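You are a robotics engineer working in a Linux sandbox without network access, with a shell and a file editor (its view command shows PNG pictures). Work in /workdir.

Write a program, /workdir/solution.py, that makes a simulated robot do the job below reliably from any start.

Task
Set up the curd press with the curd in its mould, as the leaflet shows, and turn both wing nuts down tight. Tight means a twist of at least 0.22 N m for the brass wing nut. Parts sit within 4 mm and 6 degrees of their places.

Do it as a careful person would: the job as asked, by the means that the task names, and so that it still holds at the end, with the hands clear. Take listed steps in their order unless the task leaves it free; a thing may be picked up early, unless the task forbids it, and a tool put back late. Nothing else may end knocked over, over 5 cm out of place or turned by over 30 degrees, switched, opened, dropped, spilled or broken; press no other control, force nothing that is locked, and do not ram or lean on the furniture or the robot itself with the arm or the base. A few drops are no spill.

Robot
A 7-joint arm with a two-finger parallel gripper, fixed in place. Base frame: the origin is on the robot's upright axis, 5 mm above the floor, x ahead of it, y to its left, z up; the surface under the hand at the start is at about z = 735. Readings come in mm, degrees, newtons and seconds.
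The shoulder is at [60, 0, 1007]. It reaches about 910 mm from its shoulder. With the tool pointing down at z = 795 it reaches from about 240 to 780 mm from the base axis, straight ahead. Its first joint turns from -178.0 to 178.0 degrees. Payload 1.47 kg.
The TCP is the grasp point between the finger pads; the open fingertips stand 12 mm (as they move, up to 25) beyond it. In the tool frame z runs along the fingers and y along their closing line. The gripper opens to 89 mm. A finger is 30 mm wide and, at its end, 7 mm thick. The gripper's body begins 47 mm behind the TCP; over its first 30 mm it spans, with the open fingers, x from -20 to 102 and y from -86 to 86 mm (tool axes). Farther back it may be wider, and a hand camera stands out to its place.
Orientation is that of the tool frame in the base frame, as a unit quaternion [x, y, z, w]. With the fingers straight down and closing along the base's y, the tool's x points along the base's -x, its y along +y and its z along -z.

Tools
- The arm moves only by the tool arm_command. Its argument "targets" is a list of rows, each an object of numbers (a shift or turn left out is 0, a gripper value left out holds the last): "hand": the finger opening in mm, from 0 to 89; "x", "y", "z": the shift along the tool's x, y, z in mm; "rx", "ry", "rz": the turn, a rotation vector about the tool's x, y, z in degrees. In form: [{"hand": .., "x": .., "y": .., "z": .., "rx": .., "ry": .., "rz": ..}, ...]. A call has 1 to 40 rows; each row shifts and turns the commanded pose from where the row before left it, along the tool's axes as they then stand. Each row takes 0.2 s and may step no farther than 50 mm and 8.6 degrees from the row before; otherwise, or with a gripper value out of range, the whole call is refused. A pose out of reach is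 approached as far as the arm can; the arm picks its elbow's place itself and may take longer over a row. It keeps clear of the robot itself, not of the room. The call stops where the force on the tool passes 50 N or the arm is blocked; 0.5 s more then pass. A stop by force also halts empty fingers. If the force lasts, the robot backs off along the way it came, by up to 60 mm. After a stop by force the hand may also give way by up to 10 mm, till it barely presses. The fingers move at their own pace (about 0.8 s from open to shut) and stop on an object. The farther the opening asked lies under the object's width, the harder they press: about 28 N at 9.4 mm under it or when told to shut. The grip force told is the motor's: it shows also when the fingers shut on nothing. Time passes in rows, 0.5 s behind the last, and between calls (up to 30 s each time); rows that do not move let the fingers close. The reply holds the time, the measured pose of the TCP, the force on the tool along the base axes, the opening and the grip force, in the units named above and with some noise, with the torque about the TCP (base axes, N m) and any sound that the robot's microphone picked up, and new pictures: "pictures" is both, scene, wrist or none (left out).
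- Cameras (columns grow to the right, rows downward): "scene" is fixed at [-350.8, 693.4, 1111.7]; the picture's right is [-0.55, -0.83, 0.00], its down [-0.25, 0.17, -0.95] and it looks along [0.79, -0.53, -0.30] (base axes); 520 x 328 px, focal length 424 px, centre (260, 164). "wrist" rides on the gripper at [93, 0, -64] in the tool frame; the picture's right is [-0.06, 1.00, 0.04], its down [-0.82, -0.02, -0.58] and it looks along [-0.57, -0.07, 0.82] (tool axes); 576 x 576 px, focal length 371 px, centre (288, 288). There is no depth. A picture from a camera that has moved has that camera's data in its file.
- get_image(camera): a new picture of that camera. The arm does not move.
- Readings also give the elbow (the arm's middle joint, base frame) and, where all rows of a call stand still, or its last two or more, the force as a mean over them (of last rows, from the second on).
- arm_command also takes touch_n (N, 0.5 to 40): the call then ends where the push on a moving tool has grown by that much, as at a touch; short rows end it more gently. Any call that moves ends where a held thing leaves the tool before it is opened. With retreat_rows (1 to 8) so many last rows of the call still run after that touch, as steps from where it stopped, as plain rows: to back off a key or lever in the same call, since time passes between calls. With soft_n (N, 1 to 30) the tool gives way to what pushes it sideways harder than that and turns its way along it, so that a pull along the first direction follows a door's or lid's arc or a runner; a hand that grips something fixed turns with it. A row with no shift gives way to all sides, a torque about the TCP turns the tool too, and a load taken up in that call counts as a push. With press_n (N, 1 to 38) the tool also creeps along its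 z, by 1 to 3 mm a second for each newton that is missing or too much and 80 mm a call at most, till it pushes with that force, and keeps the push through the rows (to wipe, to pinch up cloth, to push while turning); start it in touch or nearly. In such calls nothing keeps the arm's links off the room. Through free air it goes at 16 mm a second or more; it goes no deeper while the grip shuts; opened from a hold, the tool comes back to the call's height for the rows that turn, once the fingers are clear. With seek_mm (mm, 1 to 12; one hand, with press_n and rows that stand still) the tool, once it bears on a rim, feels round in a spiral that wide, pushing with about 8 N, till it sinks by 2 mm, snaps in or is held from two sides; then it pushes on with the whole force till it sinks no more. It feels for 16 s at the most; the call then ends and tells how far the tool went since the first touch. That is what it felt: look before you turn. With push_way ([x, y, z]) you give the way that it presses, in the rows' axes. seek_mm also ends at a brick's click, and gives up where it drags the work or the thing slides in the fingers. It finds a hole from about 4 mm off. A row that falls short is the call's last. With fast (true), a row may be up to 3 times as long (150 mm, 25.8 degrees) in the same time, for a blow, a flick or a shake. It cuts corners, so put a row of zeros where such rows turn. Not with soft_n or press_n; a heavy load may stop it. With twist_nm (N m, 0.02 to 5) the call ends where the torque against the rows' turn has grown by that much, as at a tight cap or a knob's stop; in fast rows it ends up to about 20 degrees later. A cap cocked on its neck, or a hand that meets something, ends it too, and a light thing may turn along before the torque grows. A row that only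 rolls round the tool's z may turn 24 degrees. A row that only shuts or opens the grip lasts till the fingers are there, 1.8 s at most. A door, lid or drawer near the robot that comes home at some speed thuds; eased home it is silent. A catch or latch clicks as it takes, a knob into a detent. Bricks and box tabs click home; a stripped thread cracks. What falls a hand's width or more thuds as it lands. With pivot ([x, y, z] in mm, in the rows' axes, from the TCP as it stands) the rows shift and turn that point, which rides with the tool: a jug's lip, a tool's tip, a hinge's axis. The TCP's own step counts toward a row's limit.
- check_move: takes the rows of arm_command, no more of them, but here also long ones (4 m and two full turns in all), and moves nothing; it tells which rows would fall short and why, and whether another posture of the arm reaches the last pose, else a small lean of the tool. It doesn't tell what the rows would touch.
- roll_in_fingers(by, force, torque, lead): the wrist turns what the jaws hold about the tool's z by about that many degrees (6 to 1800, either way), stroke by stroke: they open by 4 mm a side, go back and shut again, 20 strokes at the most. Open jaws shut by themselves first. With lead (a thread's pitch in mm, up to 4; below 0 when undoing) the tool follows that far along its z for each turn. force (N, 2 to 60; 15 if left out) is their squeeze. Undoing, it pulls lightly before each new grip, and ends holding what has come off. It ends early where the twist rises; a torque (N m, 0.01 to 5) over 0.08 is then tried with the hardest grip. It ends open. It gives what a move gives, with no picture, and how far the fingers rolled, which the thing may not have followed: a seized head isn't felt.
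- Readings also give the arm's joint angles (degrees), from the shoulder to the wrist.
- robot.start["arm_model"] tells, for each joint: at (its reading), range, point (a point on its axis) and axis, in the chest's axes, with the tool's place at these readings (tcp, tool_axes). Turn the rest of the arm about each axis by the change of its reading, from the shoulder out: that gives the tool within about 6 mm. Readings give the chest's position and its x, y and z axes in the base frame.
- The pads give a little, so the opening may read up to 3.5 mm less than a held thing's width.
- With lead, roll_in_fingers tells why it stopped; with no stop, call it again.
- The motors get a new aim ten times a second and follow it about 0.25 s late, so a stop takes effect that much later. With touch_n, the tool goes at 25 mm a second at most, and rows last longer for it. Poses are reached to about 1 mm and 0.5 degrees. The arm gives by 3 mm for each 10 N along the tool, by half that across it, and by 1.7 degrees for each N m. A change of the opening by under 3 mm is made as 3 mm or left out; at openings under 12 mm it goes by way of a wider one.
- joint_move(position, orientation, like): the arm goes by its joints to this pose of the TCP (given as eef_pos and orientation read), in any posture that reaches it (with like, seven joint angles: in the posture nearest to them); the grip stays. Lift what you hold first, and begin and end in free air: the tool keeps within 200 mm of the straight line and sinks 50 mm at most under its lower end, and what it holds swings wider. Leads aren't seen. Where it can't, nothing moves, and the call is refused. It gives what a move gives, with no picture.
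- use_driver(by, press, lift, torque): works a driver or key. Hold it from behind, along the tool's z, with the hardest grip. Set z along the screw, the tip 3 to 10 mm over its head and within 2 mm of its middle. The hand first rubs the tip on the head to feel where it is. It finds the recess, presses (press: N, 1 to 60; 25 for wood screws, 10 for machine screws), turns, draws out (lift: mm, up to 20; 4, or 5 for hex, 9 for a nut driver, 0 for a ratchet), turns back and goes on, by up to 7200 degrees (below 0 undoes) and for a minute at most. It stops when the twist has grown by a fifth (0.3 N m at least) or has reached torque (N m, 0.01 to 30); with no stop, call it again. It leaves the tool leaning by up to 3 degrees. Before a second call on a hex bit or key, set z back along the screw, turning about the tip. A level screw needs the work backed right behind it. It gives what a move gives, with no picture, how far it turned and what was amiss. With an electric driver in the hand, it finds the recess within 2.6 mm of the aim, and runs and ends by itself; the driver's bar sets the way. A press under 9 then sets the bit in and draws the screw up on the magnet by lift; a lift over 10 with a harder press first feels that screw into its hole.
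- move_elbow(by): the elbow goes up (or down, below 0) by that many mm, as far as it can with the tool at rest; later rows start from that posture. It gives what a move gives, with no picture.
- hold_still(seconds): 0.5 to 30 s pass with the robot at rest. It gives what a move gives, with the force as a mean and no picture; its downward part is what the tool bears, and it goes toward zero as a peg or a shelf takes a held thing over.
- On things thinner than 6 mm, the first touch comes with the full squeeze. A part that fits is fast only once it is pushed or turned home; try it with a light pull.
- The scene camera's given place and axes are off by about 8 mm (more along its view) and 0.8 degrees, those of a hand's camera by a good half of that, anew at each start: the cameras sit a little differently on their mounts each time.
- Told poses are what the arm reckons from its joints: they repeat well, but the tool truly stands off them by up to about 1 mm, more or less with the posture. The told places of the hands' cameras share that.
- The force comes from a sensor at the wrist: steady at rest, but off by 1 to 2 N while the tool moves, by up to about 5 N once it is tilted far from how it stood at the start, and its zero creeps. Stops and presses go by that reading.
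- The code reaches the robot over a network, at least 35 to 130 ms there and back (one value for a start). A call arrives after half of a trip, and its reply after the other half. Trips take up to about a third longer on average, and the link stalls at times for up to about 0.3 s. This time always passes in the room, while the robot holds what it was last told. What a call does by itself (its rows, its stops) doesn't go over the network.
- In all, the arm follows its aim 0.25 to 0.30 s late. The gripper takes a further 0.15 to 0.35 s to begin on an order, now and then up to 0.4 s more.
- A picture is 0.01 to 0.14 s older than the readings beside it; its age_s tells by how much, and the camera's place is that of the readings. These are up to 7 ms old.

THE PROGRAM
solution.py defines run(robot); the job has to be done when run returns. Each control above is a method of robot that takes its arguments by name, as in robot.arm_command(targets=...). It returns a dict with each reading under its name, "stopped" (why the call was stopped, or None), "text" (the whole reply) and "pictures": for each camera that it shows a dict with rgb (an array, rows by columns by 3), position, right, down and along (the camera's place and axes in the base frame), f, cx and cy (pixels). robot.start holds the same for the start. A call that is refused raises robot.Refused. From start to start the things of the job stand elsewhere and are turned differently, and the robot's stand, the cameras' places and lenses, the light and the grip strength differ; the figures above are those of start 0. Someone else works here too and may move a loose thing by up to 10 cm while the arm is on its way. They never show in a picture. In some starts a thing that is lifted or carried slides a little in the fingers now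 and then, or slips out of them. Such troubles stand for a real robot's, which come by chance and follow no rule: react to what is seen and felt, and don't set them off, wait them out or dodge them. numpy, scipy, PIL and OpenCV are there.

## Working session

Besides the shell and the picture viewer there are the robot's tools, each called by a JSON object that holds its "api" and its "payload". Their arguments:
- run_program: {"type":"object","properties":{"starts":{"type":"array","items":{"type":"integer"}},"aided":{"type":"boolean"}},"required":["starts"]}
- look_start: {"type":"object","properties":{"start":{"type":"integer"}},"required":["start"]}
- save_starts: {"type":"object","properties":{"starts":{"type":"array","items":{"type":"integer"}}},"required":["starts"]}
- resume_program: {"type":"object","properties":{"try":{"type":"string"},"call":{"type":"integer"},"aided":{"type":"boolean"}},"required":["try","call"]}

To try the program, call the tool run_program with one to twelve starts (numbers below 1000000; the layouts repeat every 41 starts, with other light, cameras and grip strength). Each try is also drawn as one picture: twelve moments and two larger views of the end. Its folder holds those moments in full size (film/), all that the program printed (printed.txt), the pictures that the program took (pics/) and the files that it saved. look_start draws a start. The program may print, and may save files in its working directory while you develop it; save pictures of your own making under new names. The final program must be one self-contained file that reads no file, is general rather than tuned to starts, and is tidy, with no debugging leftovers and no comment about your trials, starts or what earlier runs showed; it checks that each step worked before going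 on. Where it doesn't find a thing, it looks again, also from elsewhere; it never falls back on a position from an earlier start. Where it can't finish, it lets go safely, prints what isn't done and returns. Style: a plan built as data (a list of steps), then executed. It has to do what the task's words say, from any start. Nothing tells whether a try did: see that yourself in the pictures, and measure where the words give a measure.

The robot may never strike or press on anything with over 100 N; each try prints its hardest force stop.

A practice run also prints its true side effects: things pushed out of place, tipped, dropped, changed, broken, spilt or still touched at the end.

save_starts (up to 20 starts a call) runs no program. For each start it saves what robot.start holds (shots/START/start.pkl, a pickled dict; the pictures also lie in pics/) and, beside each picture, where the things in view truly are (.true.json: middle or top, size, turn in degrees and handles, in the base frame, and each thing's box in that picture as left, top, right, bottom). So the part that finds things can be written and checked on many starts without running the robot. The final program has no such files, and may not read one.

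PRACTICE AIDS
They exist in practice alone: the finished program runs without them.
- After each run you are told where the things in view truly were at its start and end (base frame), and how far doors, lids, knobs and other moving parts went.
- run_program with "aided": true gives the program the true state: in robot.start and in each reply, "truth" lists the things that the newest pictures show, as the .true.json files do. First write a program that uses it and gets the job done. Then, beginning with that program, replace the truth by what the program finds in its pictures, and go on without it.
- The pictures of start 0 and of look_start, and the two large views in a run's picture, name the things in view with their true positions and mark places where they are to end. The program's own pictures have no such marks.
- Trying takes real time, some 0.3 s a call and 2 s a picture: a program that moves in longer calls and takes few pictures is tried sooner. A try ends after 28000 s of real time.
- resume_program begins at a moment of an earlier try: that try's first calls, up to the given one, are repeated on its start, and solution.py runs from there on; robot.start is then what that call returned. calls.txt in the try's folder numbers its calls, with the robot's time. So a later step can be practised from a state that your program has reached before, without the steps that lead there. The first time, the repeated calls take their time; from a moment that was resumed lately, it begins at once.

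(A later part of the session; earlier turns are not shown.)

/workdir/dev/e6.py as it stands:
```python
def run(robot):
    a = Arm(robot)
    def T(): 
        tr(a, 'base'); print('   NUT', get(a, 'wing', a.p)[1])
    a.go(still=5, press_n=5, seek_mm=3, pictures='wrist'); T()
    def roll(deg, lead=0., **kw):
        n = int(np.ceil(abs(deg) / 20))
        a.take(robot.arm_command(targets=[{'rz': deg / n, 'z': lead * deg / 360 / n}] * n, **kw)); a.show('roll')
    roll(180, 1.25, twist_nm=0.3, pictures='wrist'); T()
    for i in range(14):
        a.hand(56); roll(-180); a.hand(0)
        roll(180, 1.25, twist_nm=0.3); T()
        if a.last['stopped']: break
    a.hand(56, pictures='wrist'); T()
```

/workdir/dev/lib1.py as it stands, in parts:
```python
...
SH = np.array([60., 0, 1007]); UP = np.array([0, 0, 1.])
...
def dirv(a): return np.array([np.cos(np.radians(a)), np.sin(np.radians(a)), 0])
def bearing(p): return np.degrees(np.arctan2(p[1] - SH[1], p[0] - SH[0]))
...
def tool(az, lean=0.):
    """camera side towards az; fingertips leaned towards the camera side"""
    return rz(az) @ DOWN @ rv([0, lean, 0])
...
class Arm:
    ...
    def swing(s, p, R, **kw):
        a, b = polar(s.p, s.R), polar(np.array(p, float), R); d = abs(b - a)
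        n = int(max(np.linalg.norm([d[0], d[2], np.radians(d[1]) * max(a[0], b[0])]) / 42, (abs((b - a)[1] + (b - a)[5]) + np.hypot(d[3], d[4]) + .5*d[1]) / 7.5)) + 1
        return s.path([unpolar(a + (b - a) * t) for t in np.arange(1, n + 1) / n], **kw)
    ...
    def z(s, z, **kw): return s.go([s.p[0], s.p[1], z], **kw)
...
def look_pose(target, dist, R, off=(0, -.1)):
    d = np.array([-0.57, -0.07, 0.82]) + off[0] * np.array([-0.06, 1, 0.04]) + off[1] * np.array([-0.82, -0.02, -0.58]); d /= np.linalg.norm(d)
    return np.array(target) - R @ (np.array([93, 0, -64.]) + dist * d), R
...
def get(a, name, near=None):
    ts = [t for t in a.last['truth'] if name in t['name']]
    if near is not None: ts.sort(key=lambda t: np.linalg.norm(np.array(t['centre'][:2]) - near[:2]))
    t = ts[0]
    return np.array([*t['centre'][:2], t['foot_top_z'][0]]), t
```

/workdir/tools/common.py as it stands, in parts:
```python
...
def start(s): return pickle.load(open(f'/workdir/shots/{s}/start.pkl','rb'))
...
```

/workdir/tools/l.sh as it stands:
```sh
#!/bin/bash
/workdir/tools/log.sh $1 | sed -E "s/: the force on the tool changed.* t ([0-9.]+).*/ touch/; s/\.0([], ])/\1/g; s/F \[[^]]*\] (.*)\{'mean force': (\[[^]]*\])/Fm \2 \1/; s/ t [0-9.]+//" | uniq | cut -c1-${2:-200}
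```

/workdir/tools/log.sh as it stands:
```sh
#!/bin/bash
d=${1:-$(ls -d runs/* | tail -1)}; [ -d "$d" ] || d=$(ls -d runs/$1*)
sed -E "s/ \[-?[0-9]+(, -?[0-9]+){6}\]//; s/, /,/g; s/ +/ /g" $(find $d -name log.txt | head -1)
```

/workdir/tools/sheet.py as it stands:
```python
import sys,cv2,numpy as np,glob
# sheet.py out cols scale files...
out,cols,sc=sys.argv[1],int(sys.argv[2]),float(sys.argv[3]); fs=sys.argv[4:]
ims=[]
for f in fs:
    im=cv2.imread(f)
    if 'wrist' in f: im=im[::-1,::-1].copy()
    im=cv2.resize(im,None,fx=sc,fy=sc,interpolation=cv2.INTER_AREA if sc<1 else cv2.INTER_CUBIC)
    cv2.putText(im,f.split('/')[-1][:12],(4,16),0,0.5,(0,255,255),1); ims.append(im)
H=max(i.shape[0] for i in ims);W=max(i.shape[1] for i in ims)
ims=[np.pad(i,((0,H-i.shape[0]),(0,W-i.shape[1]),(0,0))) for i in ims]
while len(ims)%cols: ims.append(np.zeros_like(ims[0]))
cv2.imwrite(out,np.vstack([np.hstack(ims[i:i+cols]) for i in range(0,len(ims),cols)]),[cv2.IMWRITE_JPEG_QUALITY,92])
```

```bash
cd /workdir; tools/l.sh "" 450 | sed -E "s/'name'.*'centre'://; s/'size.*'yaw'//; s/'box.*//" | awk '!s[$0]++' | head -50; head -5 runs/011*/log.txt | grep -oE "\[-?[0-9]+(, -?[0-9]+){6}\]"
```

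```text
 err [ -0.5 0.9 -10.1] [ 0.4 -0.3 0.1] [512.8,78.7,957.5] Fm [-1.05,0.98,3.63] T [0.08,0.02,-0.01] gap 16.8 28.3 stopped in row 6: it sank and bears again,or is held from two sides; the commanded pose is now the measured one ,'the tool went since the first touch': [-0.8,0.3,-9.5],'stopped in row 6': 'it sank and bears again,or is held from two sides; the commanded pose is now the measured one'}
 TRUE curd press base [465,148,836] [250,170,203] -56 0 [735,938] 
 NUT { [512,78,938],: -107,'tilt': 0,'foot_top_z': [927,950]}
roll [512.1,76.8,956.7] F [-1.5,-4.6,2.4] T [-0.05,0.09,0.03] gap 16.8 27.7 
 NUT { [512,78,938],: 73,'tilt': 0,'foot_top_z': [926,949]}
hand 56 [512.1,76.7,956.7] Fm [0.08,-0.48,0.55] T [0.08,0.01,-0.01] gap 55.6 0 }
roll [513.2,78.7,956.1] F [0,-0.3,0.6] T [0.05,0,-0.01] gap 55.6 0 
hand 0 [512.9,78.7,956.1] Fm [0.17,-0.37,0.54] T [0.07,0.02,-0.01] gap 16.8 27.9 }
roll [512.2,77,955.5] F [-1.7,-3.6,1.3] T [-0.11,0,0.02] gap 16.8 28.2 
 NUT { [513,78,937],: -108,'tilt': 0,'foot_top_z': [926,949]}
hand 56 [512.1,77,955.5] Fm [0.03,-0.2,0.15] T [0.02,0,-0.01] gap 55.6 0.1 }
roll [513.1,78.4,955.9] F [-0.2,-0.5,0.3] T [0.08,-0.03,0] gap 55.6 0.1 
hand 0 [512.7,78.5,955.8] Fm [-0.91,-0.45,0.52] T [0.12,0.06,-0.01] gap 16.8 27.6 }
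roll [512.1,77.2,955.3] F [-2.6,-4.8,3.1] T [-0.01,0.11,0.03] gap 16.8 27.8 
 NUT { [513,78,937],: 72,'tilt': 0,'foot_top_z': [925,948]}
hand 56 [512.1,77.1,955.3] Fm [0.2,-0.64,0.51] T [0.1,0.04,-0.01] gap 55.6 0.1 }
roll [513.1,79.4,954.8] F [0,-0.3,0.3] T [0.05,-0.01,0.01] gap 55.6 0 
hand 0 [513,79.1,954.7] Fm [-0.63,-0.67,0.31] T [0.12,0.02,0] gap 16.8 28 }
roll [512.1,76.7,954.1] F [-1.1,-4.3,1.3] T [-0.05,0.07,0.03] gap 16.8 28.2 
 NUT { [513,78,936],: -108,'tilt': 0,'foot_top_z': [924,947]}
hand 56 [512.1,76.6,954.1] Fm [-0.01,-0.41,0.42] T [0.06,0,-0.01] gap 55.6 0 }
roll [512.5,78.9,954.1] F [-0.1,-0.3,0.3] T [0.05,-0.02,-0.01] gap 55.6 0.1 
hand 0 [512.7,79,954.1] Fm [0.6,-0.53,0.35] T [0.06,-0.07,-0.01] gap 16.8 28.4 }
roll [512.3,76.9,953.4] F [-2.1,-4.5,3.3] T [-0.06,0.04,0.02] gap 16.8 28.2 
 NUT { [513,78,935],: 71,'tilt': 0,'foot_top_z': [924,947]}
hand 56 [512.3,76.8,953.5] Fm [-0.06,-0.4,0.27] T [0.04,0,-0.01] gap 55.6 0 }
roll [513.1,78.9,952.9] F [0.1,-0.3,0.6] T [0.05,0,-0.01] gap 55.6 0.1 
hand 0 [512.9,79.1,952.9] Fm [-0.83,-0.03,0.62] T [0.02,0.02,-0.01] gap 16.8 27.9 }
roll [511.9,76.5,952.4] F [-1.7,-4.2,1.5] T [-0.05,0.04,0.03] gap 16.8 27.9 
 NUT { [513,78,935],: -109,'tilt': 0,'foot_top_z': [923,946]}
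hand 56 [511.9,76.4,952.4] Fm [-0.14,-0.57,0.32] T [0.08,-0.04,-0.01] gap 55.6 0 }
roll [513,78.9,951.8] F [-0.3,-0.4,0.2] T [0.07,-0.05,-0.01] gap 55.6 0 
hand 0 [512.9,79.2,951.8] Fm [-0.71,-0.08,0.41] T [0.02,0,-0.01] gap 16.8 28 }
roll [512.1,76.6,951.2] F [-1.1,-3.9,1.2] T [-0.09,0.11,0.02] gap 16.8 28 
 NUT { [513,78,934],: 71,'tilt': 0,'foot_top_z': [922,946]}
hand 56 [512.9,78.9,951.1] Fm [-0.18,-1.02,0.69] T [0.03,0.03,-0.01] gap 55.6 0.1 }
roll [512.9,79.3,951.3] F [-0.6,0,0.2] T [0.02,-0.06,0] gap 55.6 0.1 
hand 0 [512.8,78.9,951.3] Fm [-0.09,-0.19,0.32] T [0.06,0,0] gap 16.8 27.7 }
roll [512.4,76.7,950.8] F [-2.1,-3.9,1.6] T [-0.1,0.05,0.03] gap 16.8 27.8 
 NUT { [513,78,933],: -109,'tilt': 0,'foot_top_z': [922,945]}
hand 56 [512.3,76.7,950.8] Fm [-0.07,-0.22,0.62] T [0.02,-0.01,-0.01] gap 55.6 0.1 }
roll [513.2,79.1,950.4] F [0,-0.3,0.4] T [0.05,0,-0.02] gap 55.6 0 
hand 0 [512.9,78.8,950.5] Fm [-0.48,-0.08,0.45] T [0.04,0.03,-0.01] gap 16.8 28.4 }
roll [512.3,76.9,949.7] F [-1.2,-3.6,0.8] T [-0.03,-0.02,0.03] gap 16.8 27.9 
 NUT { [513,78,933],: 70,'tilt': 0,'foot_top_z': [921,944]}
hand 56 [512.5,78.9,949.9] Fm [-0.54,-1.1,0.6] T [0.06,0.01,-0.01] gap 55.6 0 }
roll [512.9,78.9,949.1] F [-0.2,-0.2,0.3] T [0.04,-0.02,0] gap 55.6 0.1 
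hand 0 [512.9,78.9,949.1] Fm [-0.26,-0.14,0.37] T [0.01,-0.02,0] gap 16.8 27.7 }
roll [512.3,76.9,948.3] F [-1.3,-3.6,1] T [-0.04,-0.05,0.03] gap 16.8 28.4 
 NUT { [513,78,932],: -110,'tilt': 0,'foot_top_z': [921,944]}
[98, -16, -82, 119, -18, 63, -49]
[70, -3, -60, 120, -2, 61, 119]
```

```bash
cd /workdir; tools/l.sh "" 330 | sed -E "s/'name'.*'centre'://; s/'size.*'yaw'//; s/'box.*//" | grep -v TRUE | tail -10; ls runs/011*/film | tail -3
```

```text
hand 0 [512.9,79.2,948.4] Fm [0.07,-0.36,0.06] T [0.05,-0.06,0.01] gap 16.8 27.8 }
roll [512.3,76.6,947.8] F [-1.7,-3.8,1.6] T [-0.1,0.02,0.03] gap 16.8 28.3 
 NUT { [513,78,932],: 70,'tilt': 0,'foot_top_z': [920,943]}
hand 56 [512.8,79.2,947.8] Fm [-0.27,-1.23,0.81] T [0.1,-0.01,-0.01] gap 55.6 0.1 }
roll [512.3,78.7,947.8] F [-0.3,-0.2,0.3] T [0.03,0,0] gap 55.6 0.2 
hand 0 [512.7,78.7,947.5] Fm [-1.03,-0.11,0.55] T [0.07,-0.01,0] gap 16.8 27.6 }
roll [512.4,79,946.9] F [-0.1,0.5,0.4] T [0.04,0.02,-0.08] gap 16.8 27.8 stopped in row 9: the torque grew by the amount asked; the commanded pose is now the measured one {'stopped in row 9': 'the torque grew by the amount asked; the commanded pose is now the measured one'}
 NUT { [513,78,931],: -66,'tilt': 0,'foot_top_z': [920,943]}
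hand 56 [512.4,79,946.9] Fm [-0.14,0.03,0.3] T [0.03,-0.02,-0.02] gap 56.1 0.1 }
 NUT { [513,78,931],: -66,'tilt': 0,'foot_top_z': [920,943]}
09_353s.png
10_373s.png
11_378s.png
```

View /workdir/runs/011_start0/film.png

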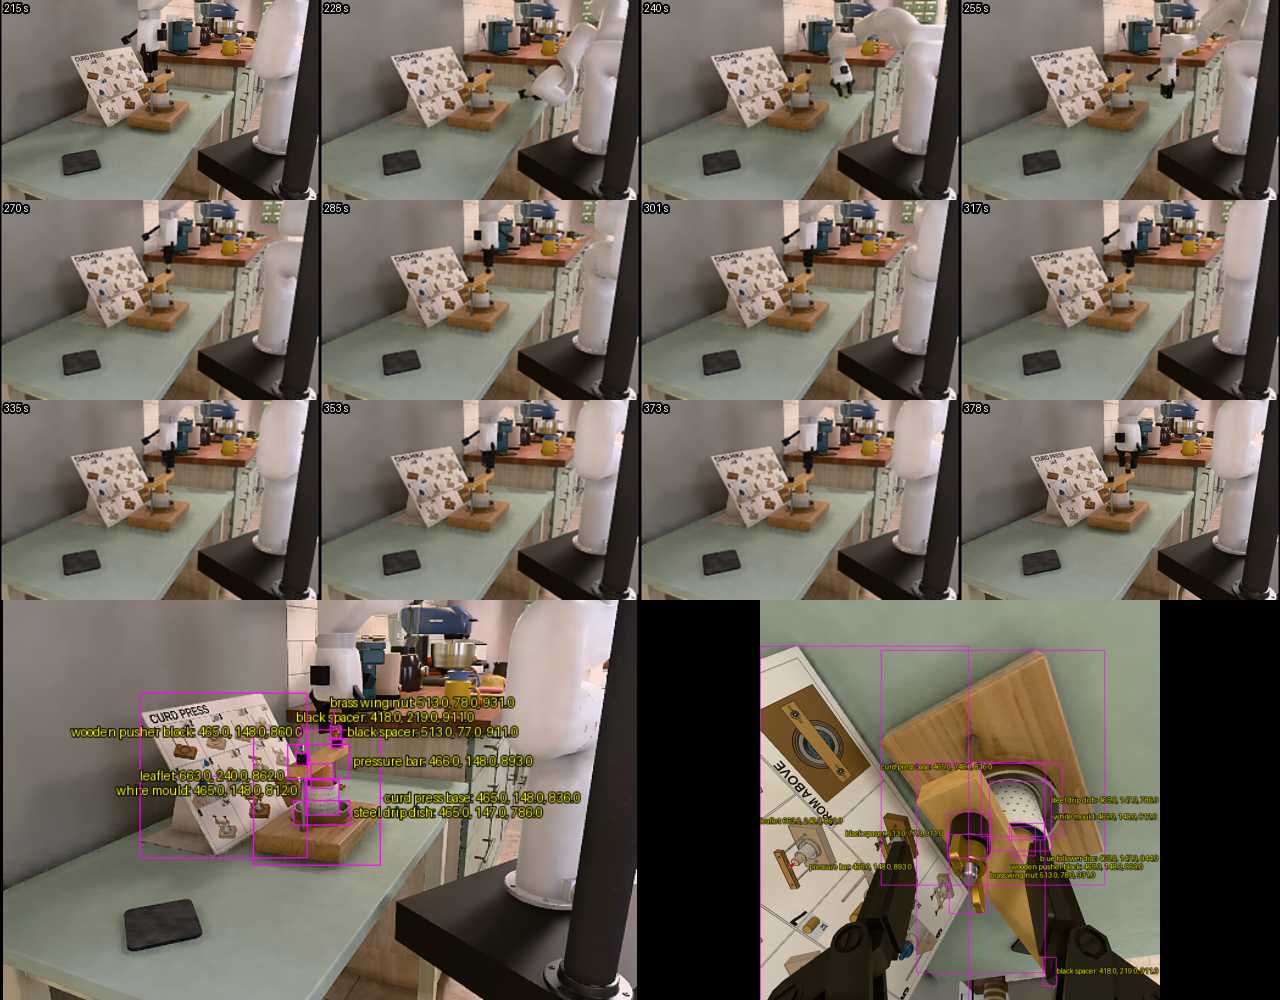

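```bash
cd /workdir
cat > dev/hook.py <<'E'


# ---- development hook (not part of the final program)
import pickle as _pk, time as _tm, traceback as _tb
_log = open('log.txt', 'w')
def print(*a):
    _log.write(' '.join(str(x) for x in a) + '\n'); _log.flush()
class _Rec:
    def __init__(s, r):
        s._r = r; s.start = r.start; s.Refused = r.Refused; s._n = 0; s._f = open('rec.pkl', 'wb'); s._put('start', {}, r.start); s.truth = r.start.get('truth')
    def _put(s, name, kw, rep):
        d = dict(rep); d['pictures'] = {c: {k: (v if k != 'rgb' else int(v.astype(np.int64).sum())) for k, v in p.items()} for c, p in rep.get('pictures', {}).items()}
        _pk.dump((name, kw, d), s._f); s._f.flush()
    def __getattr__(s, name):
        f = getattr(s._r, name)
        def call(**kw):
            rep = f(**kw); s._n += 1; s._put(name, kw, rep); s.truth = rep.get('truth')
            if 'eef_pos' in rep:
                o = {k: v for k, v in kw.items() if k not in ('targets', 'position', 'orientation', 'like')}
                x = {k: v for k, v in rep.items() if 'sound' in k or 'heard' in k or 'went' in k}
                print(f"  #{s._n} t{rep['time']}", rep['eef_pos'], 'F', rep.get('mean force', rep['force']), 'Tz', rep['wrist_torque'][2], 'gap', rep['finger_gap'], rep['finger_force'], [int(j) for j in rep['joint angles']], o or '', (rep['stopped'] or '').split(';')[0].replace('the force on the tool changed by as much as was asked', 'TOUCH'), x or '')
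            return rep
        return call
_run = run
def run(robot):
    try: _run(_Rec(robot))
    except Exception:
        print('CRASH', _tb.format_exc()); raise
    print('cpu', _tm.process_time())
E
cat > dev/s1.py <<'E'
def run(robot):
    a = Arm(robot); a.show = lambda *x: None
    B = get(a, 'base')[0]; B[2] = 740
    a.z(1110)
    for b in (-35, -13, 9, 31, 53, 75, 97):
        p = SH + 450 * dirv(b); p[2] = 1120
        a.swing(p, tool(b, 40), pictures='wrist')
    b = bearing(B)
    for az, lean in ((150, 0), (80, 20), (0, 40), (-80, 20), (-150, 0)):
        p, R = look_pose(B + [0, 0, 130], 330, tool(b + az, lean), (0, -.2)); p[2] = max(p[2], 1085)
        a.swing(p, R, pictures='wrist')
E
(sed '/^_log = /,+2d' dev/lib1.py; cat dev/s1.py dev/hook.py) > solution.py
```

```text
(no output)
```

{"api": "run_program", "payload": {"starts": [1,2,4,6,7,8,11,14,16,20,22,23], "aided": true}}

```text
start 1: the program ran to its end; ended at 39 s after 14 calls; force stops 0; side effects: none; picture: runs/012_start1/film.png
truly, at the start (base frame, mm): curd press base middle [509.0, 306.0, 842.0], turned -69.0 degrees; steel drip dish middle [325.0, 462.0, 758.0], turned -46.0 degrees; white mould middle [446.0, 551.0, 779.0], turned 170.0 degrees; round curd middle [312.0, 748.0, 768.0], turned 68.0 degrees; blue follower disc middle [172.0, 629.0, 766.0], turned -98.0 degrees; wooden pusher block middle [718.0, -83.0, 769.0], turned -38.0 degrees; pressure bar middle [748.0, 114.0, 756.0], turned -62.0 degrees; black spacer middle [708.0, 279.0, 756.0], turned 60.0 degrees; black spacer middle [607.0, 57.0, 756.0], turned -178.0 degrees; brass wing nut middle [833.0, 201.0, 756.0], turned -73.0 degrees; brass wing nut middle [635.0, 159.0, 756.0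], turned 116.0 degrees; small slate board middle [317.0, 612.0, 751.0], turned -103.0 degrees
truly, at the end (base frame, mm): curd press base middle [509.0, 306.0, 842.0], turned -69.0 degrees; steel drip dish middle [325.0, 462.0, 758.0], turned -46.0 degrees; white mould middle [446.0, 551.0, 779.0], turned 170.0 degrees; round curd middle [312.0, 748.0, 768.0], turned 68.0 degrees; blue follower disc middle [172.0, 629.0, 766.0], turned -98.0 degrees; wooden pusher block middle [718.0, -83.0, 769.0], turned -38.0 degrees; pressure bar middle [748.0, 114.0, 756.0], turned -62.0 degrees; black spacer middle [708.0, 279.0, 756.0], turned 60.0 degrees; black spacer middle [607.0, 57.0, 756.0], turned -178.0 degrees; brass wing nut middle [833.0, 201.0, 756.0], turned -73.0 degrees; brass wing nut middle [635.0, 159.0, 756.0], turned 116.0 degrees; leaflet middle [725.0, 514.0, 883.0], turned -51.0 degrees

start 2: the program ran to its end; ended at 40 s after 13 calls; force stops 0; side effects: none; picture: runs/012_start2/film.png
truly, at the start (base frame, mm): curd press base middle [536.0, 229.0, 857.0], turned -41.0 degrees; steel drip dish middle [326.0, 364.0, 760.0], turned -52.0 degrees; white mould middle [241.0, 466.0, 784.0], turned 16.0 degrees; round curd middle [408.0, 636.0, 771.0], turned 81.0 degrees; blue follower disc middle [133.0, 523.0, 769.0], turned 15.0 degrees; wooden pusher block middle [507.0, 39.0, 773.0], turned -48.0 degrees; pressure bar middle [759.0, 7.0, 758.0], turned -61.0 degrees; black spacer middle [727.0, -202.0, 758.0], turned 35.0 degrees; black spacer middle [701.0, -61.0, 758.0], turned 85.0 degrees; brass wing nut middle [843.0, 34.0, 757.0], turned -169.0 degrees; brass wing nut middle [630.0, -3.0, 757.0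], turned -125.0 degrees; small slate board middle [389.0, 502.0, 751.0], turned -28.0 degrees; leaflet middle [745.0, 373.0, 883.0], turned -49.0 degrees
truly, at the end (base frame, mm): curd press base middle [536.0, 229.0, 857.0], turned -41.0 degrees; steel drip dish middle [326.0, 364.0, 760.0], turned -52.0 degrees; white mould middle [241.0, 466.0, 784.0], turned 16.0 degrees; round curd middle [408.0, 636.0, 771.0], turned 81.0 degrees; blue follower disc middle [133.0, 523.0, 769.0], turned 15.0 degrees; wooden pusher block middle [507.0, 39.0, 773.0], turned -48.0 degrees; pressure bar middle [759.0, 7.0, 758.0], turned -61.0 degrees; black spacer middle [727.0, -202.0, 758.0], turned 35.0 degrees; black spacer middle [701.0, -61.0, 758.0], turned 85.0 degrees; brass wing nut middle [843.0, 34.0, 757.0], turned -169.0 degrees; brass wing nut middle [630.0, -3.0, 757.0], turned -125.0 degrees; leaflet middle [745.0, 373.0, 883.0], turned -49.0 degrees

start 4: the program ran to its end; ended at 39 s after 13 calls; force stops 0; side effects: none; picture: runs/012_start4/film.png
truly, at the start (base frame, mm): curd press base middle [413.0, 355.0, 836.0], turned 83.0 degrees; steel drip dish middle [228.0, 372.0, 749.0], turned -57.0 degrees; white mould middle [87.0, 636.0, 770.0], turned -32.0 degrees; round curd middle [328.0, 527.0, 758.0], turned 135.0 degrees; blue follower disc middle [72.0, 474.0, 757.0], turned -154.0 degrees; wooden pusher block middle [651.0, 348.0, 760.0], turned -41.0 degrees; pressure bar middle [685.0, 208.0, 747.0], turned -52.0 degrees; black spacer middle [595.0, 120.0, 747.0], turned 175.0 degrees; black spacer middle [666.0, 158.0, 747.0], turned -74.0 degrees; brass wing nut middle [747.0, 44.0, 746.0], turned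 -9.0 degrees; brass wing nut middle [515.0, 116.0, 746.0], turned -67.0 degrees; leaflet middle [604.0, 549.0, 875.0], turned -32.0 degrees
truly, at the end (base frame, mm): curd press base middle [413.0, 355.0, 836.0], turned 83.0 degrees; steel drip dish middle [228.0, 372.0, 749.0], turned -57.0 degrees; white mould middle [87.0, 636.0, 770.0], turned -32.0 degrees; round curd middle [328.0, 527.0, 758.0], turned 135.0 degrees; blue follower disc middle [72.0, 474.0, 757.0], turned -154.0 degrees; wooden pusher block middle [651.0, 348.0, 760.0], turned -41.0 degrees; pressure bar middle [685.0, 208.0, 747.0], turned -52.0 degrees; black spacer middle [595.0, 120.0, 747.0], turned 175.0 degrees; black spacer middle [666.0, 158.0, 747.0], turned -74.0 degrees; brass wing nut middle [747.0, 44.0, 746.0], turned -9.0 degrees; brass wing nut middle [515.0, 116.0, 746.0], turned -67.0 degrees; leaflet middle [604.0, 549.0, 875.0], turned -32.0 degrees

start 6: the program ran to its end; ended at 41 s after 14 calls; force stops 0; side effects: none; picture: runs/012_start6/film.png
truly, at the start (base frame, mm): curd press base middle [430.0, 373.0, 828.0], turned -33.0 degrees; steel drip dish middle [196.0, 524.0, 744.0], turned -35.0 degrees; white mould middle [693.0, 229.0, 765.0], turned -62.0 degrees; round curd middle [236.0, 692.0, 759.0], turned -137.0 degrees; blue follower disc middle [84.0, 693.0, 752.0], turned 128.0 degrees; wooden pusher block middle [98.0, 568.0, 755.0], turned 148.0 degrees; pressure bar middle [614.0, 183.0, 742.0], turned 150.0 degrees; black spacer middle [544.0, 117.0, 742.0], turned 117.0 degrees; black spacer middle [533.0, 452.0, 742.0], turned -71.0 degrees; brass wing nut middle [593.0, 307.0, 742.0], turned -172.0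 degrees; brass wing nut middle [636.0, 62.0, 742.0], turned 24.0 degrees; small slate board middle [253.0, 705.0, 737.0], turned -23.0 degrees
truly, at the end (base frame, mm): curd press base middle [430.0, 373.0, 828.0], turned -33.0 degrees; steel drip dish middle [196.0, 524.0, 744.0], turned -35.0 degrees; white mould middle [693.0, 229.0, 765.0], turned -62.0 degrees; round curd middle [236.0, 692.0, 759.0], turned -137.0 degrees; blue follower disc middle [84.0, 693.0, 752.0], turned 128.0 degrees; wooden pusher block middle [98.0, 568.0, 755.0], turned 148.0 degrees; pressure bar middle [614.0, 183.0, 742.0], turned 150.0 degrees; black spacer middle [544.0, 117.0, 742.0], turned 117.0 degrees; black spacer middle [533.0, 452.0, 742.0], turned -71.0 degrees; brass wing nut middle [593.0, 307.0, 742.0], turned -172.0 degrees; brass wing nut middle [636.0, 62.0, 742.0], turned 24.0 degrees; leaflet middle [577.0, 588.0, 868.0], turned -39.0 degrees

start 7: the program ran to its end; ended at 41 s after 14 calls; force stops 0; side effects: none; picture: runs/012_start7/film.png
truly, at the start (base frame, mm): curd press base middle [543.0, 254.0, 839.0], turned 21.0 degrees; steel drip dish middle [394.0, 423.0, 750.0], turned 60.0 degrees; white mould middle [207.0, 503.0, 771.0], turned 102.0 degrees; round curd middle [279.0, 588.0, 760.0], turned -49.0 degrees; blue follower disc middle [133.0, 636.0, 758.0], turned -131.0 degrees; wooden pusher block middle [649.0, -42.0, 762.0], turned 39.0 degrees; pressure bar middle [800.0, 135.0, 748.0], turned 1.0 degrees; black spacer middle [600.0, 130.0, 748.0], turned 54.0 degrees; black spacer middle [695.0, 64.0, 748.0], turned 42.0 degrees; brass wing nut middle [793.0, -50.0, 747.0], turned 44.0 degrees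; brass wing nut middle [646.0, 85.0, 747.0], turned -134.0 degrees; small slate board middle [279.0, 691.0, 742.0], turned -65.0 degrees
truly, at the end (base frame, mm): curd press base middle [543.0, 254.0, 839.0], turned 21.0 degrees; steel drip dish middle [394.0, 423.0, 750.0], turned 60.0 degrees; white mould middle [207.0, 503.0, 771.0], turned 102.0 degrees; round curd middle [279.0, 588.0, 760.0], turned -49.0 degrees; blue follower disc middle [133.0, 636.0, 758.0], turned -131.0 degrees; wooden pusher block middle [649.0, -42.0, 762.0], turned 39.0 degrees; pressure bar middle [800.0, 135.0, 748.0], turned 1.0 degrees; black spacer middle [600.0, 130.0, 748.0], turned 54.0 degrees; black spacer middle [695.0, 64.0, 748.0], turned 42.0 degrees; brass wing nut middle [793.0, -50.0, 747.0], turned 44.0 degrees; brass wing nut middle [646.0, 85.0, 747.0], turned -134.0 degrees

start 8: the program ran to its end; ended at 40 s after 13 calls; force stops 0; side effects: none; picture: runs/012_start8/film.png
truly, at the start (base frame, mm): curd press base middle [300.0, 302.0, 836.0], turned -26.0 degrees; steel drip dish middle [94.0, 415.0, 746.0], turned 123.0 degrees; white mould middle [-5.0, 612.0, 768.0], turned -49.0 degrees; round curd middle [196.0, 510.0, 756.0], turned -49.0 degrees; blue follower disc middle [624.0, 99.0, 754.0], turned 4.0 degrees; wooden pusher block middle [-32.0, 438.0, 758.0], turned 43.0 degrees; pressure bar middle [638.0, 250.0, 744.0], turned -119.0 degrees; black spacer middle [565.0, 231.0, 744.0], turned 61.0 degrees; black spacer middle [760.0, 200.0, 744.0], turned 137.0 degrees; brass wing nut middle [473.0, 234.0, 743.0], turned 20.0 degrees; brass wing nut middle [434.0, 178.0, 743.0], turned 59.0 degrees
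truly, at the end (base frame, mm): curd press base middle [300.0, 302.0, 836.0], turned -26.0 degrees; steel drip dish middle [94.0, 415.0, 746.0], turned 123.0 degrees; white mould middle [-5.0, 612.0, 768.0], turned -49.0 degrees; round curd middle [196.0, 510.0, 756.0], turned -49.0 degrees; blue follower disc middle [624.0, 99.0, 754.0], turned 4.0 degrees; wooden pusher block middle [-32.0, 438.0, 758.0], turned 43.0 degrees; pressure bar middle [638.0, 250.0, 744.0], turned -119.0 degrees; black spacer middle [565.0, 231.0, 744.0], turned 61.0 degrees; black spacer middle [760.0, 200.0, 744.0], turned 137.0 degrees; brass wing nut middle [473.0, 234.0, 743.0], turned 20.0 degrees; brass wing nut middle [434.0, 178.0, 743.0], turned 59.0 degrees

start 11: the program ran to its end; ended at 41 s after 13 calls; force stops 0; side effects: none; picture: runs/012_start11/film.png
truly, at the start (base frame, mm): curd press base middle [387.0, 401.0, 846.0], turned -149.0 degrees; steel drip dish middle [160.0, 629.0, 756.0], turned 106.0 degrees; white mould middle [359.0, 607.0, 778.0], turned 66.0 degrees; round curd middle [284.0, 696.0, 771.0], turned 177.0 degrees; blue follower disc middle [523.0, 26.0, 764.0], turned -11.0 degrees; wooden pusher block middle [387.0, 777.0, 768.0], turned 175.0 degrees; pressure bar middle [547.0, 134.0, 754.0], turned -61.0 degrees; black spacer middle [569.0, 342.0, 754.0], turned 56.0 degrees; black spacer middle [656.0, 195.0, 754.0], turned -87.0 degrees; brass wing nut middle [398.0, 212.0, 753.0], turned -93.0 degrees; brass wing nut middle [720.0, 100.0, 753.0], turned -32.0 degrees; leaflet middle [653.0, 516.0, 867.0], turned -57.0 degrees
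truly, at the end (base frame, mm): curd press base middle [387.0, 401.0, 846.0], turned -149.0 degrees; steel drip dish middle [160.0, 629.0, 756.0], turned 106.0 degrees; white mould middle [359.0, 607.0, 778.0], turned 66.0 degrees; round curd middle [284.0, 696.0, 771.0], turned 177.0 degrees; blue follower disc middle [523.0, 26.0, 764.0], turned -11.0 degrees; wooden pusher block middle [387.0, 777.0, 768.0], turned 175.0 degrees; pressure bar middle [547.0, 134.0, 754.0], turned -61.0 degrees; black spacer middle [569.0, 342.0, 754.0], turned 56.0 degrees; black spacer middle [656.0, 195.0, 754.0], turned -87.0 degrees; brass wing nut middle [398.0, 212.0, 753.0], turned -93.0 degrees; brass wing nut middle [720.0, 100.0, 753.0], turned -32.0 degrees; leaflet middle [653.0, 516.0, 867.0], turned -57.0 degrees

start 14: the program ran to its end; ended at 15 s after 15 calls; force stops 0; side effects: none; picture: runs/012_start14/film.png
truly, at the start (base frame, mm): curd press base middle [547.0, 179.0, 831.0], turned -66.0 degrees; steel drip dish middle [420.0, 362.0, 744.0], turned -44.0 degrees; white mould middle [300.0, 480.0, 765.0], turned -115.0 degrees; round curd middle [497.0, 608.0, 756.0], turned -154.0 degrees; blue follower disc middle [304.0, 618.0, 751.0], turned 156.0 degrees; wooden pusher block middle [854.0, -6.0, 755.0], turned -99.0 degrees; pressure bar middle [592.0, -80.0, 742.0], turned 123.0 degrees; black spacer middle [908.0, -117.0, 742.0], turned 40.0 degrees; black spacer middle [767.0, -101.0, 742.0], turned 150.0 degrees; brass wing nut middle [699.0, -33.0, 741.0], turned -55.0 degrees; brass wing nut middle [593.0, 20.0, 741.0], turned 128.0 degrees
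truly, at the end (base frame, mm): curd press base middle [547.0, 179.0, 831.0], turned -66.0 degrees; steel drip dish middle [420.0, 362.0, 744.0], turned -44.0 degrees; white mould middle [300.0, 480.0, 765.0], turned -115.0 degrees; round curd middle [497.0, 608.0, 756.0], turned -154.0 degrees; blue follower disc middle [304.0, 618.0, 751.0], turned 156.0 degrees; wooden pusher block middle [854.0, -6.0, 755.0], turned -99.0 degrees; pressure bar middle [592.0, -80.0, 742.0], turned 123.0 degrees; black spacer middle [908.0, -117.0, 742.0], turned 40.0 degrees; black spacer middle [767.0, -101.0, 742.0], turned 150.0 degrees; brass wing nut middle [699.0, -33.0, 741.0], turned -55.0 degrees; brass wing nut middle [593.0, 20.0, 741.0], turned 128.0 degrees; leaflet middle [793.0, 310.0, 865.0], turned -49.0 degrees

start 16: the program ran to its end; ended at 38 s after 13 calls; force stops 0; side effects: none; picture: runs/012_start16/film.png
truly, at the start (base frame, mm): curd press base middle [481.0, 26.0, 838.0], turned 95.0 degrees; steel drip dish middle [407.0, 229.0, 744.0], turned 180.0 degrees; white mould middle [534.0, -476.0, 767.0], turned -124.0 degrees; round curd middle [668.0, 331.0, 758.0], turned -110.0 degrees; blue follower disc middle [353.0, 431.0, 752.0], turned 114.0 degrees; wooden pusher block middle [470.0, 398.0, 756.0], turned -90.0 degrees; pressure bar middle [580.0, -366.0, 742.0], turned 11.0 degrees; black spacer middle [516.0, -213.0, 742.0], turned 169.0 degrees; black spacer middle [418.0, -167.0, 742.0], turned 20.0 degrees; brass wing nut middle [462.0, -506.0, 741.0], turned 52.0 degrees; brass wing nut middle [622.0, -275.0, 741.0], turned 93.0 degrees; leaflet middle [762.0, -35.0, 871.0], turned -83.0 degrees
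truly, at the end (base frame, mm): curd press base middle [481.0, 26.0, 838.0], turned 95.0 degrees; steel drip dish middle [407.0, 229.0, 744.0], turned 180.0 degrees; white mould middle [534.0, -476.0, 767.0], turned -124.0 degrees; round curd middle [668.0, 331.0, 758.0], turned -110.0 degrees; blue follower disc middle [353.0, 431.0, 752.0], turned 114.0 degrees; wooden pusher block middle [470.0, 398.0, 756.0], turned -90.0 degrees; pressure bar middle [580.0, -366.0, 742.0], turned 11.0 degrees; black spacer middle [516.0, -213.0, 742.0], turned 169.0 degrees; black spacer middle [418.0, -167.0, 742.0], turned 20.0 degrees; brass wing nut middle [462.0, -506.0, 741.0], turned 52.0 degrees; brass wing nut middle [622.0, -275.0, 741.0], turned 93.0 degrees; leaflet middle [762.0, -35.0, 871.0], turned -83.0 degrees

start 20: the program ran to its end; ended at 36 s after 13 calls; force stops 0; side effects: none; picture: runs/012_start20/film.png
truly, at the start (base frame, mm): curd press base middle [415.0, -81.0, 853.0], turned -177.0 degrees; steel drip dish middle [437.0, 139.0, 760.0], turned -96.0 degrees; white mould middle [357.0, 265.0, 783.0], turned -107.0 degrees; round curd middle [609.0, 394.0, 770.0], turned 101.0 degrees; blue follower disc middle [352.0, 374.0, 768.0], turned -44.0 degrees; wooden pusher block middle [402.0, -410.0, 772.0], turned 119.0 degrees; pressure bar middle [539.0, -284.0, 758.0], turned 5.0 degrees; black spacer middle [348.0, -218.0, 758.0], turned -144.0 degrees; black spacer middle [518.0, -231.0, 758.0], turned 175.0 degrees; brass wing nut middle [380.0, -339.0, 758.0], turned -103.0 degrees; brass wing nut middle [476.0, -419.0, 758.0], turned -108.0 degrees; leaflet middle [712.0, 11.0, 885.0], turned -86.0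 degrees
truly, at the end (base frame, mm): curd press base middle [415.0, -81.0, 853.0], turned -177.0 degrees; steel drip dish middle [437.0, 139.0, 760.0], turned -96.0 degrees; white mould middle [357.0, 265.0, 783.0], turned -107.0 degrees; round curd middle [609.0, 394.0, 770.0], turned 101.0 degrees; blue follower disc middle [352.0, 374.0, 768.0], turned -44.0 degrees; wooden pusher block middle [402.0, -410.0, 772.0], turned 119.0 degrees; pressure bar middle [539.0, -284.0, 758.0], turned 5.0 degrees; black spacer middle [348.0, -218.0, 758.0], turned -144.0 degrees; black spacer middle [518.0, -231.0, 758.0], turned 175.0 degrees; brass wing nut middle [380.0, -339.0, 758.0], turned -103.0 degrees; brass wing nut middle [476.0, -419.0, 758.0], turned -108.0 degrees; leaflet middle [712.0, 11.0, 885.0], turned -86.0 degrees

start 22: the program ran to its end; ended at 39 s after 13 calls; force stops 0; side effects: none; picture: runs/012_start22/film.png
truly, at the start (base frame, mm): curd press base middle [412.0, 436.0, 838.0], turned 45.0 degrees; steel drip dish middle [238.0, 517.0, 743.0], turned -126.0 degrees; white mould middle [86.0, 501.0, 766.0], turned 20.0 degrees; round curd middle [247.0, 816.0, 753.0], turned -47.0 degrees; blue follower disc middle [565.0, 388.0, 751.0], turned -162.0 degrees; wooden pusher block middle [145.0, 789.0, 755.0], turned 124.0 degrees; pressure bar middle [660.0, 399.0, 741.0], turned -123.0 degrees; black spacer middle [633.0, 221.0, 741.0], turned -40.0 degrees; black spacer middle [682.0, 152.0, 741.0], turned -153.0 degrees; brass wing nut middle [771.0, 175.0, 740.0], turned 40.0 degrees; brass wing nut middle [468.0, 298.0, 740.0], turned -101.0 degrees
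truly, at the end (base frame, mm): curd press base middle [412.0, 436.0, 838.0], turned 45.0 degrees; steel drip dish middle [238.0, 517.0, 743.0], turned -126.0 degrees; white mould middle [86.0, 501.0, 766.0], turned 20.0 degrees; round curd middle [247.0, 816.0, 753.0], turned -47.0 degrees; blue follower disc middle [565.0, 388.0, 751.0], turned -162.0 degrees; wooden pusher block middle [145.0, 789.0, 755.0], turned 124.0 degrees; pressure bar middle [660.0, 399.0, 741.0], turned -123.0 degrees; black spacer middle [633.0, 221.0, 741.0], turned -40.0 degrees; black spacer middle [682.0, 152.0, 741.0], turned -153.0 degrees; brass wing nut middle [771.0, 175.0, 740.0], turned 40.0 degrees; brass wing nut middle [468.0, 298.0, 740.0], turned -101.0 degrees; leaflet middle [503.0, 718.0, 857.0], turned -33.0 degrees

start 23: the program ran to its end; ended at 38 s after 13 calls; force stops 0; side effects: none; picture: runs/012_start23/film.png
truly, at the start (base frame, mm): curd press base middle [424.0, -19.0, 842.0], turned -75.0 degrees; steel drip dish middle [325.0, 168.0, 749.0], turned -89.0 degrees; white mould middle [462.0, 200.0, 772.0], turned -82.0 degrees; round curd middle [332.0, 418.0, 759.0], turned -11.0 degrees; blue follower disc middle [297.0, 309.0, 757.0], turned 124.0 degrees; wooden pusher block middle [562.0, 31.0, 761.0], turned 109.0 degrees; pressure bar middle [499.0, -312.0, 747.0], turned -38.0 degrees; black spacer middle [451.0, -500.0, 747.0], turned -150.0 degrees; black spacer middle [605.0, -245.0, 747.0], turned 8.0 degrees; brass wing nut middle [412.0, -306.0, 747.0], turned 6.0 degrees; brass wing nut middle [652.0, -333.0, 747.0], turned 17.0 degrees; small slate board middle [485.0, 329.0, 741.0], turned -71.0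 degrees; leaflet middle [708.0, 78.0, 871.0], turned -80.0 degrees
truly, at the end (base frame, mm): curd press base middle [424.0, -19.0, 842.0], turned -75.0 degrees; steel drip dish middle [325.0, 168.0, 749.0], turned -89.0 degrees; white mould middle [462.0, 200.0, 772.0], turned -82.0 degrees; round curd middle [332.0, 418.0, 759.0], turned -11.0 degrees; blue follower disc middle [297.0, 309.0, 757.0], turned 124.0 degrees; wooden pusher block middle [562.0, 31.0, 761.0], turned 109.0 degrees; pressure bar middle [499.0, -312.0, 747.0], turned -38.0 degrees; black spacer middle [451.0, -500.0, 747.0], turned -150.0 degrees; black spacer middle [605.0, -245.0, 747.0], turned 8.0 degrees; brass wing nut middle [412.0, -306.0, 747.0], turned 6.0 degrees; brass wing nut middle [652.0, -333.0, 747.0], turned 17.0 degrees; leaflet middle [708.0, 78.0, 871.0], turned -80.0 degrees
```

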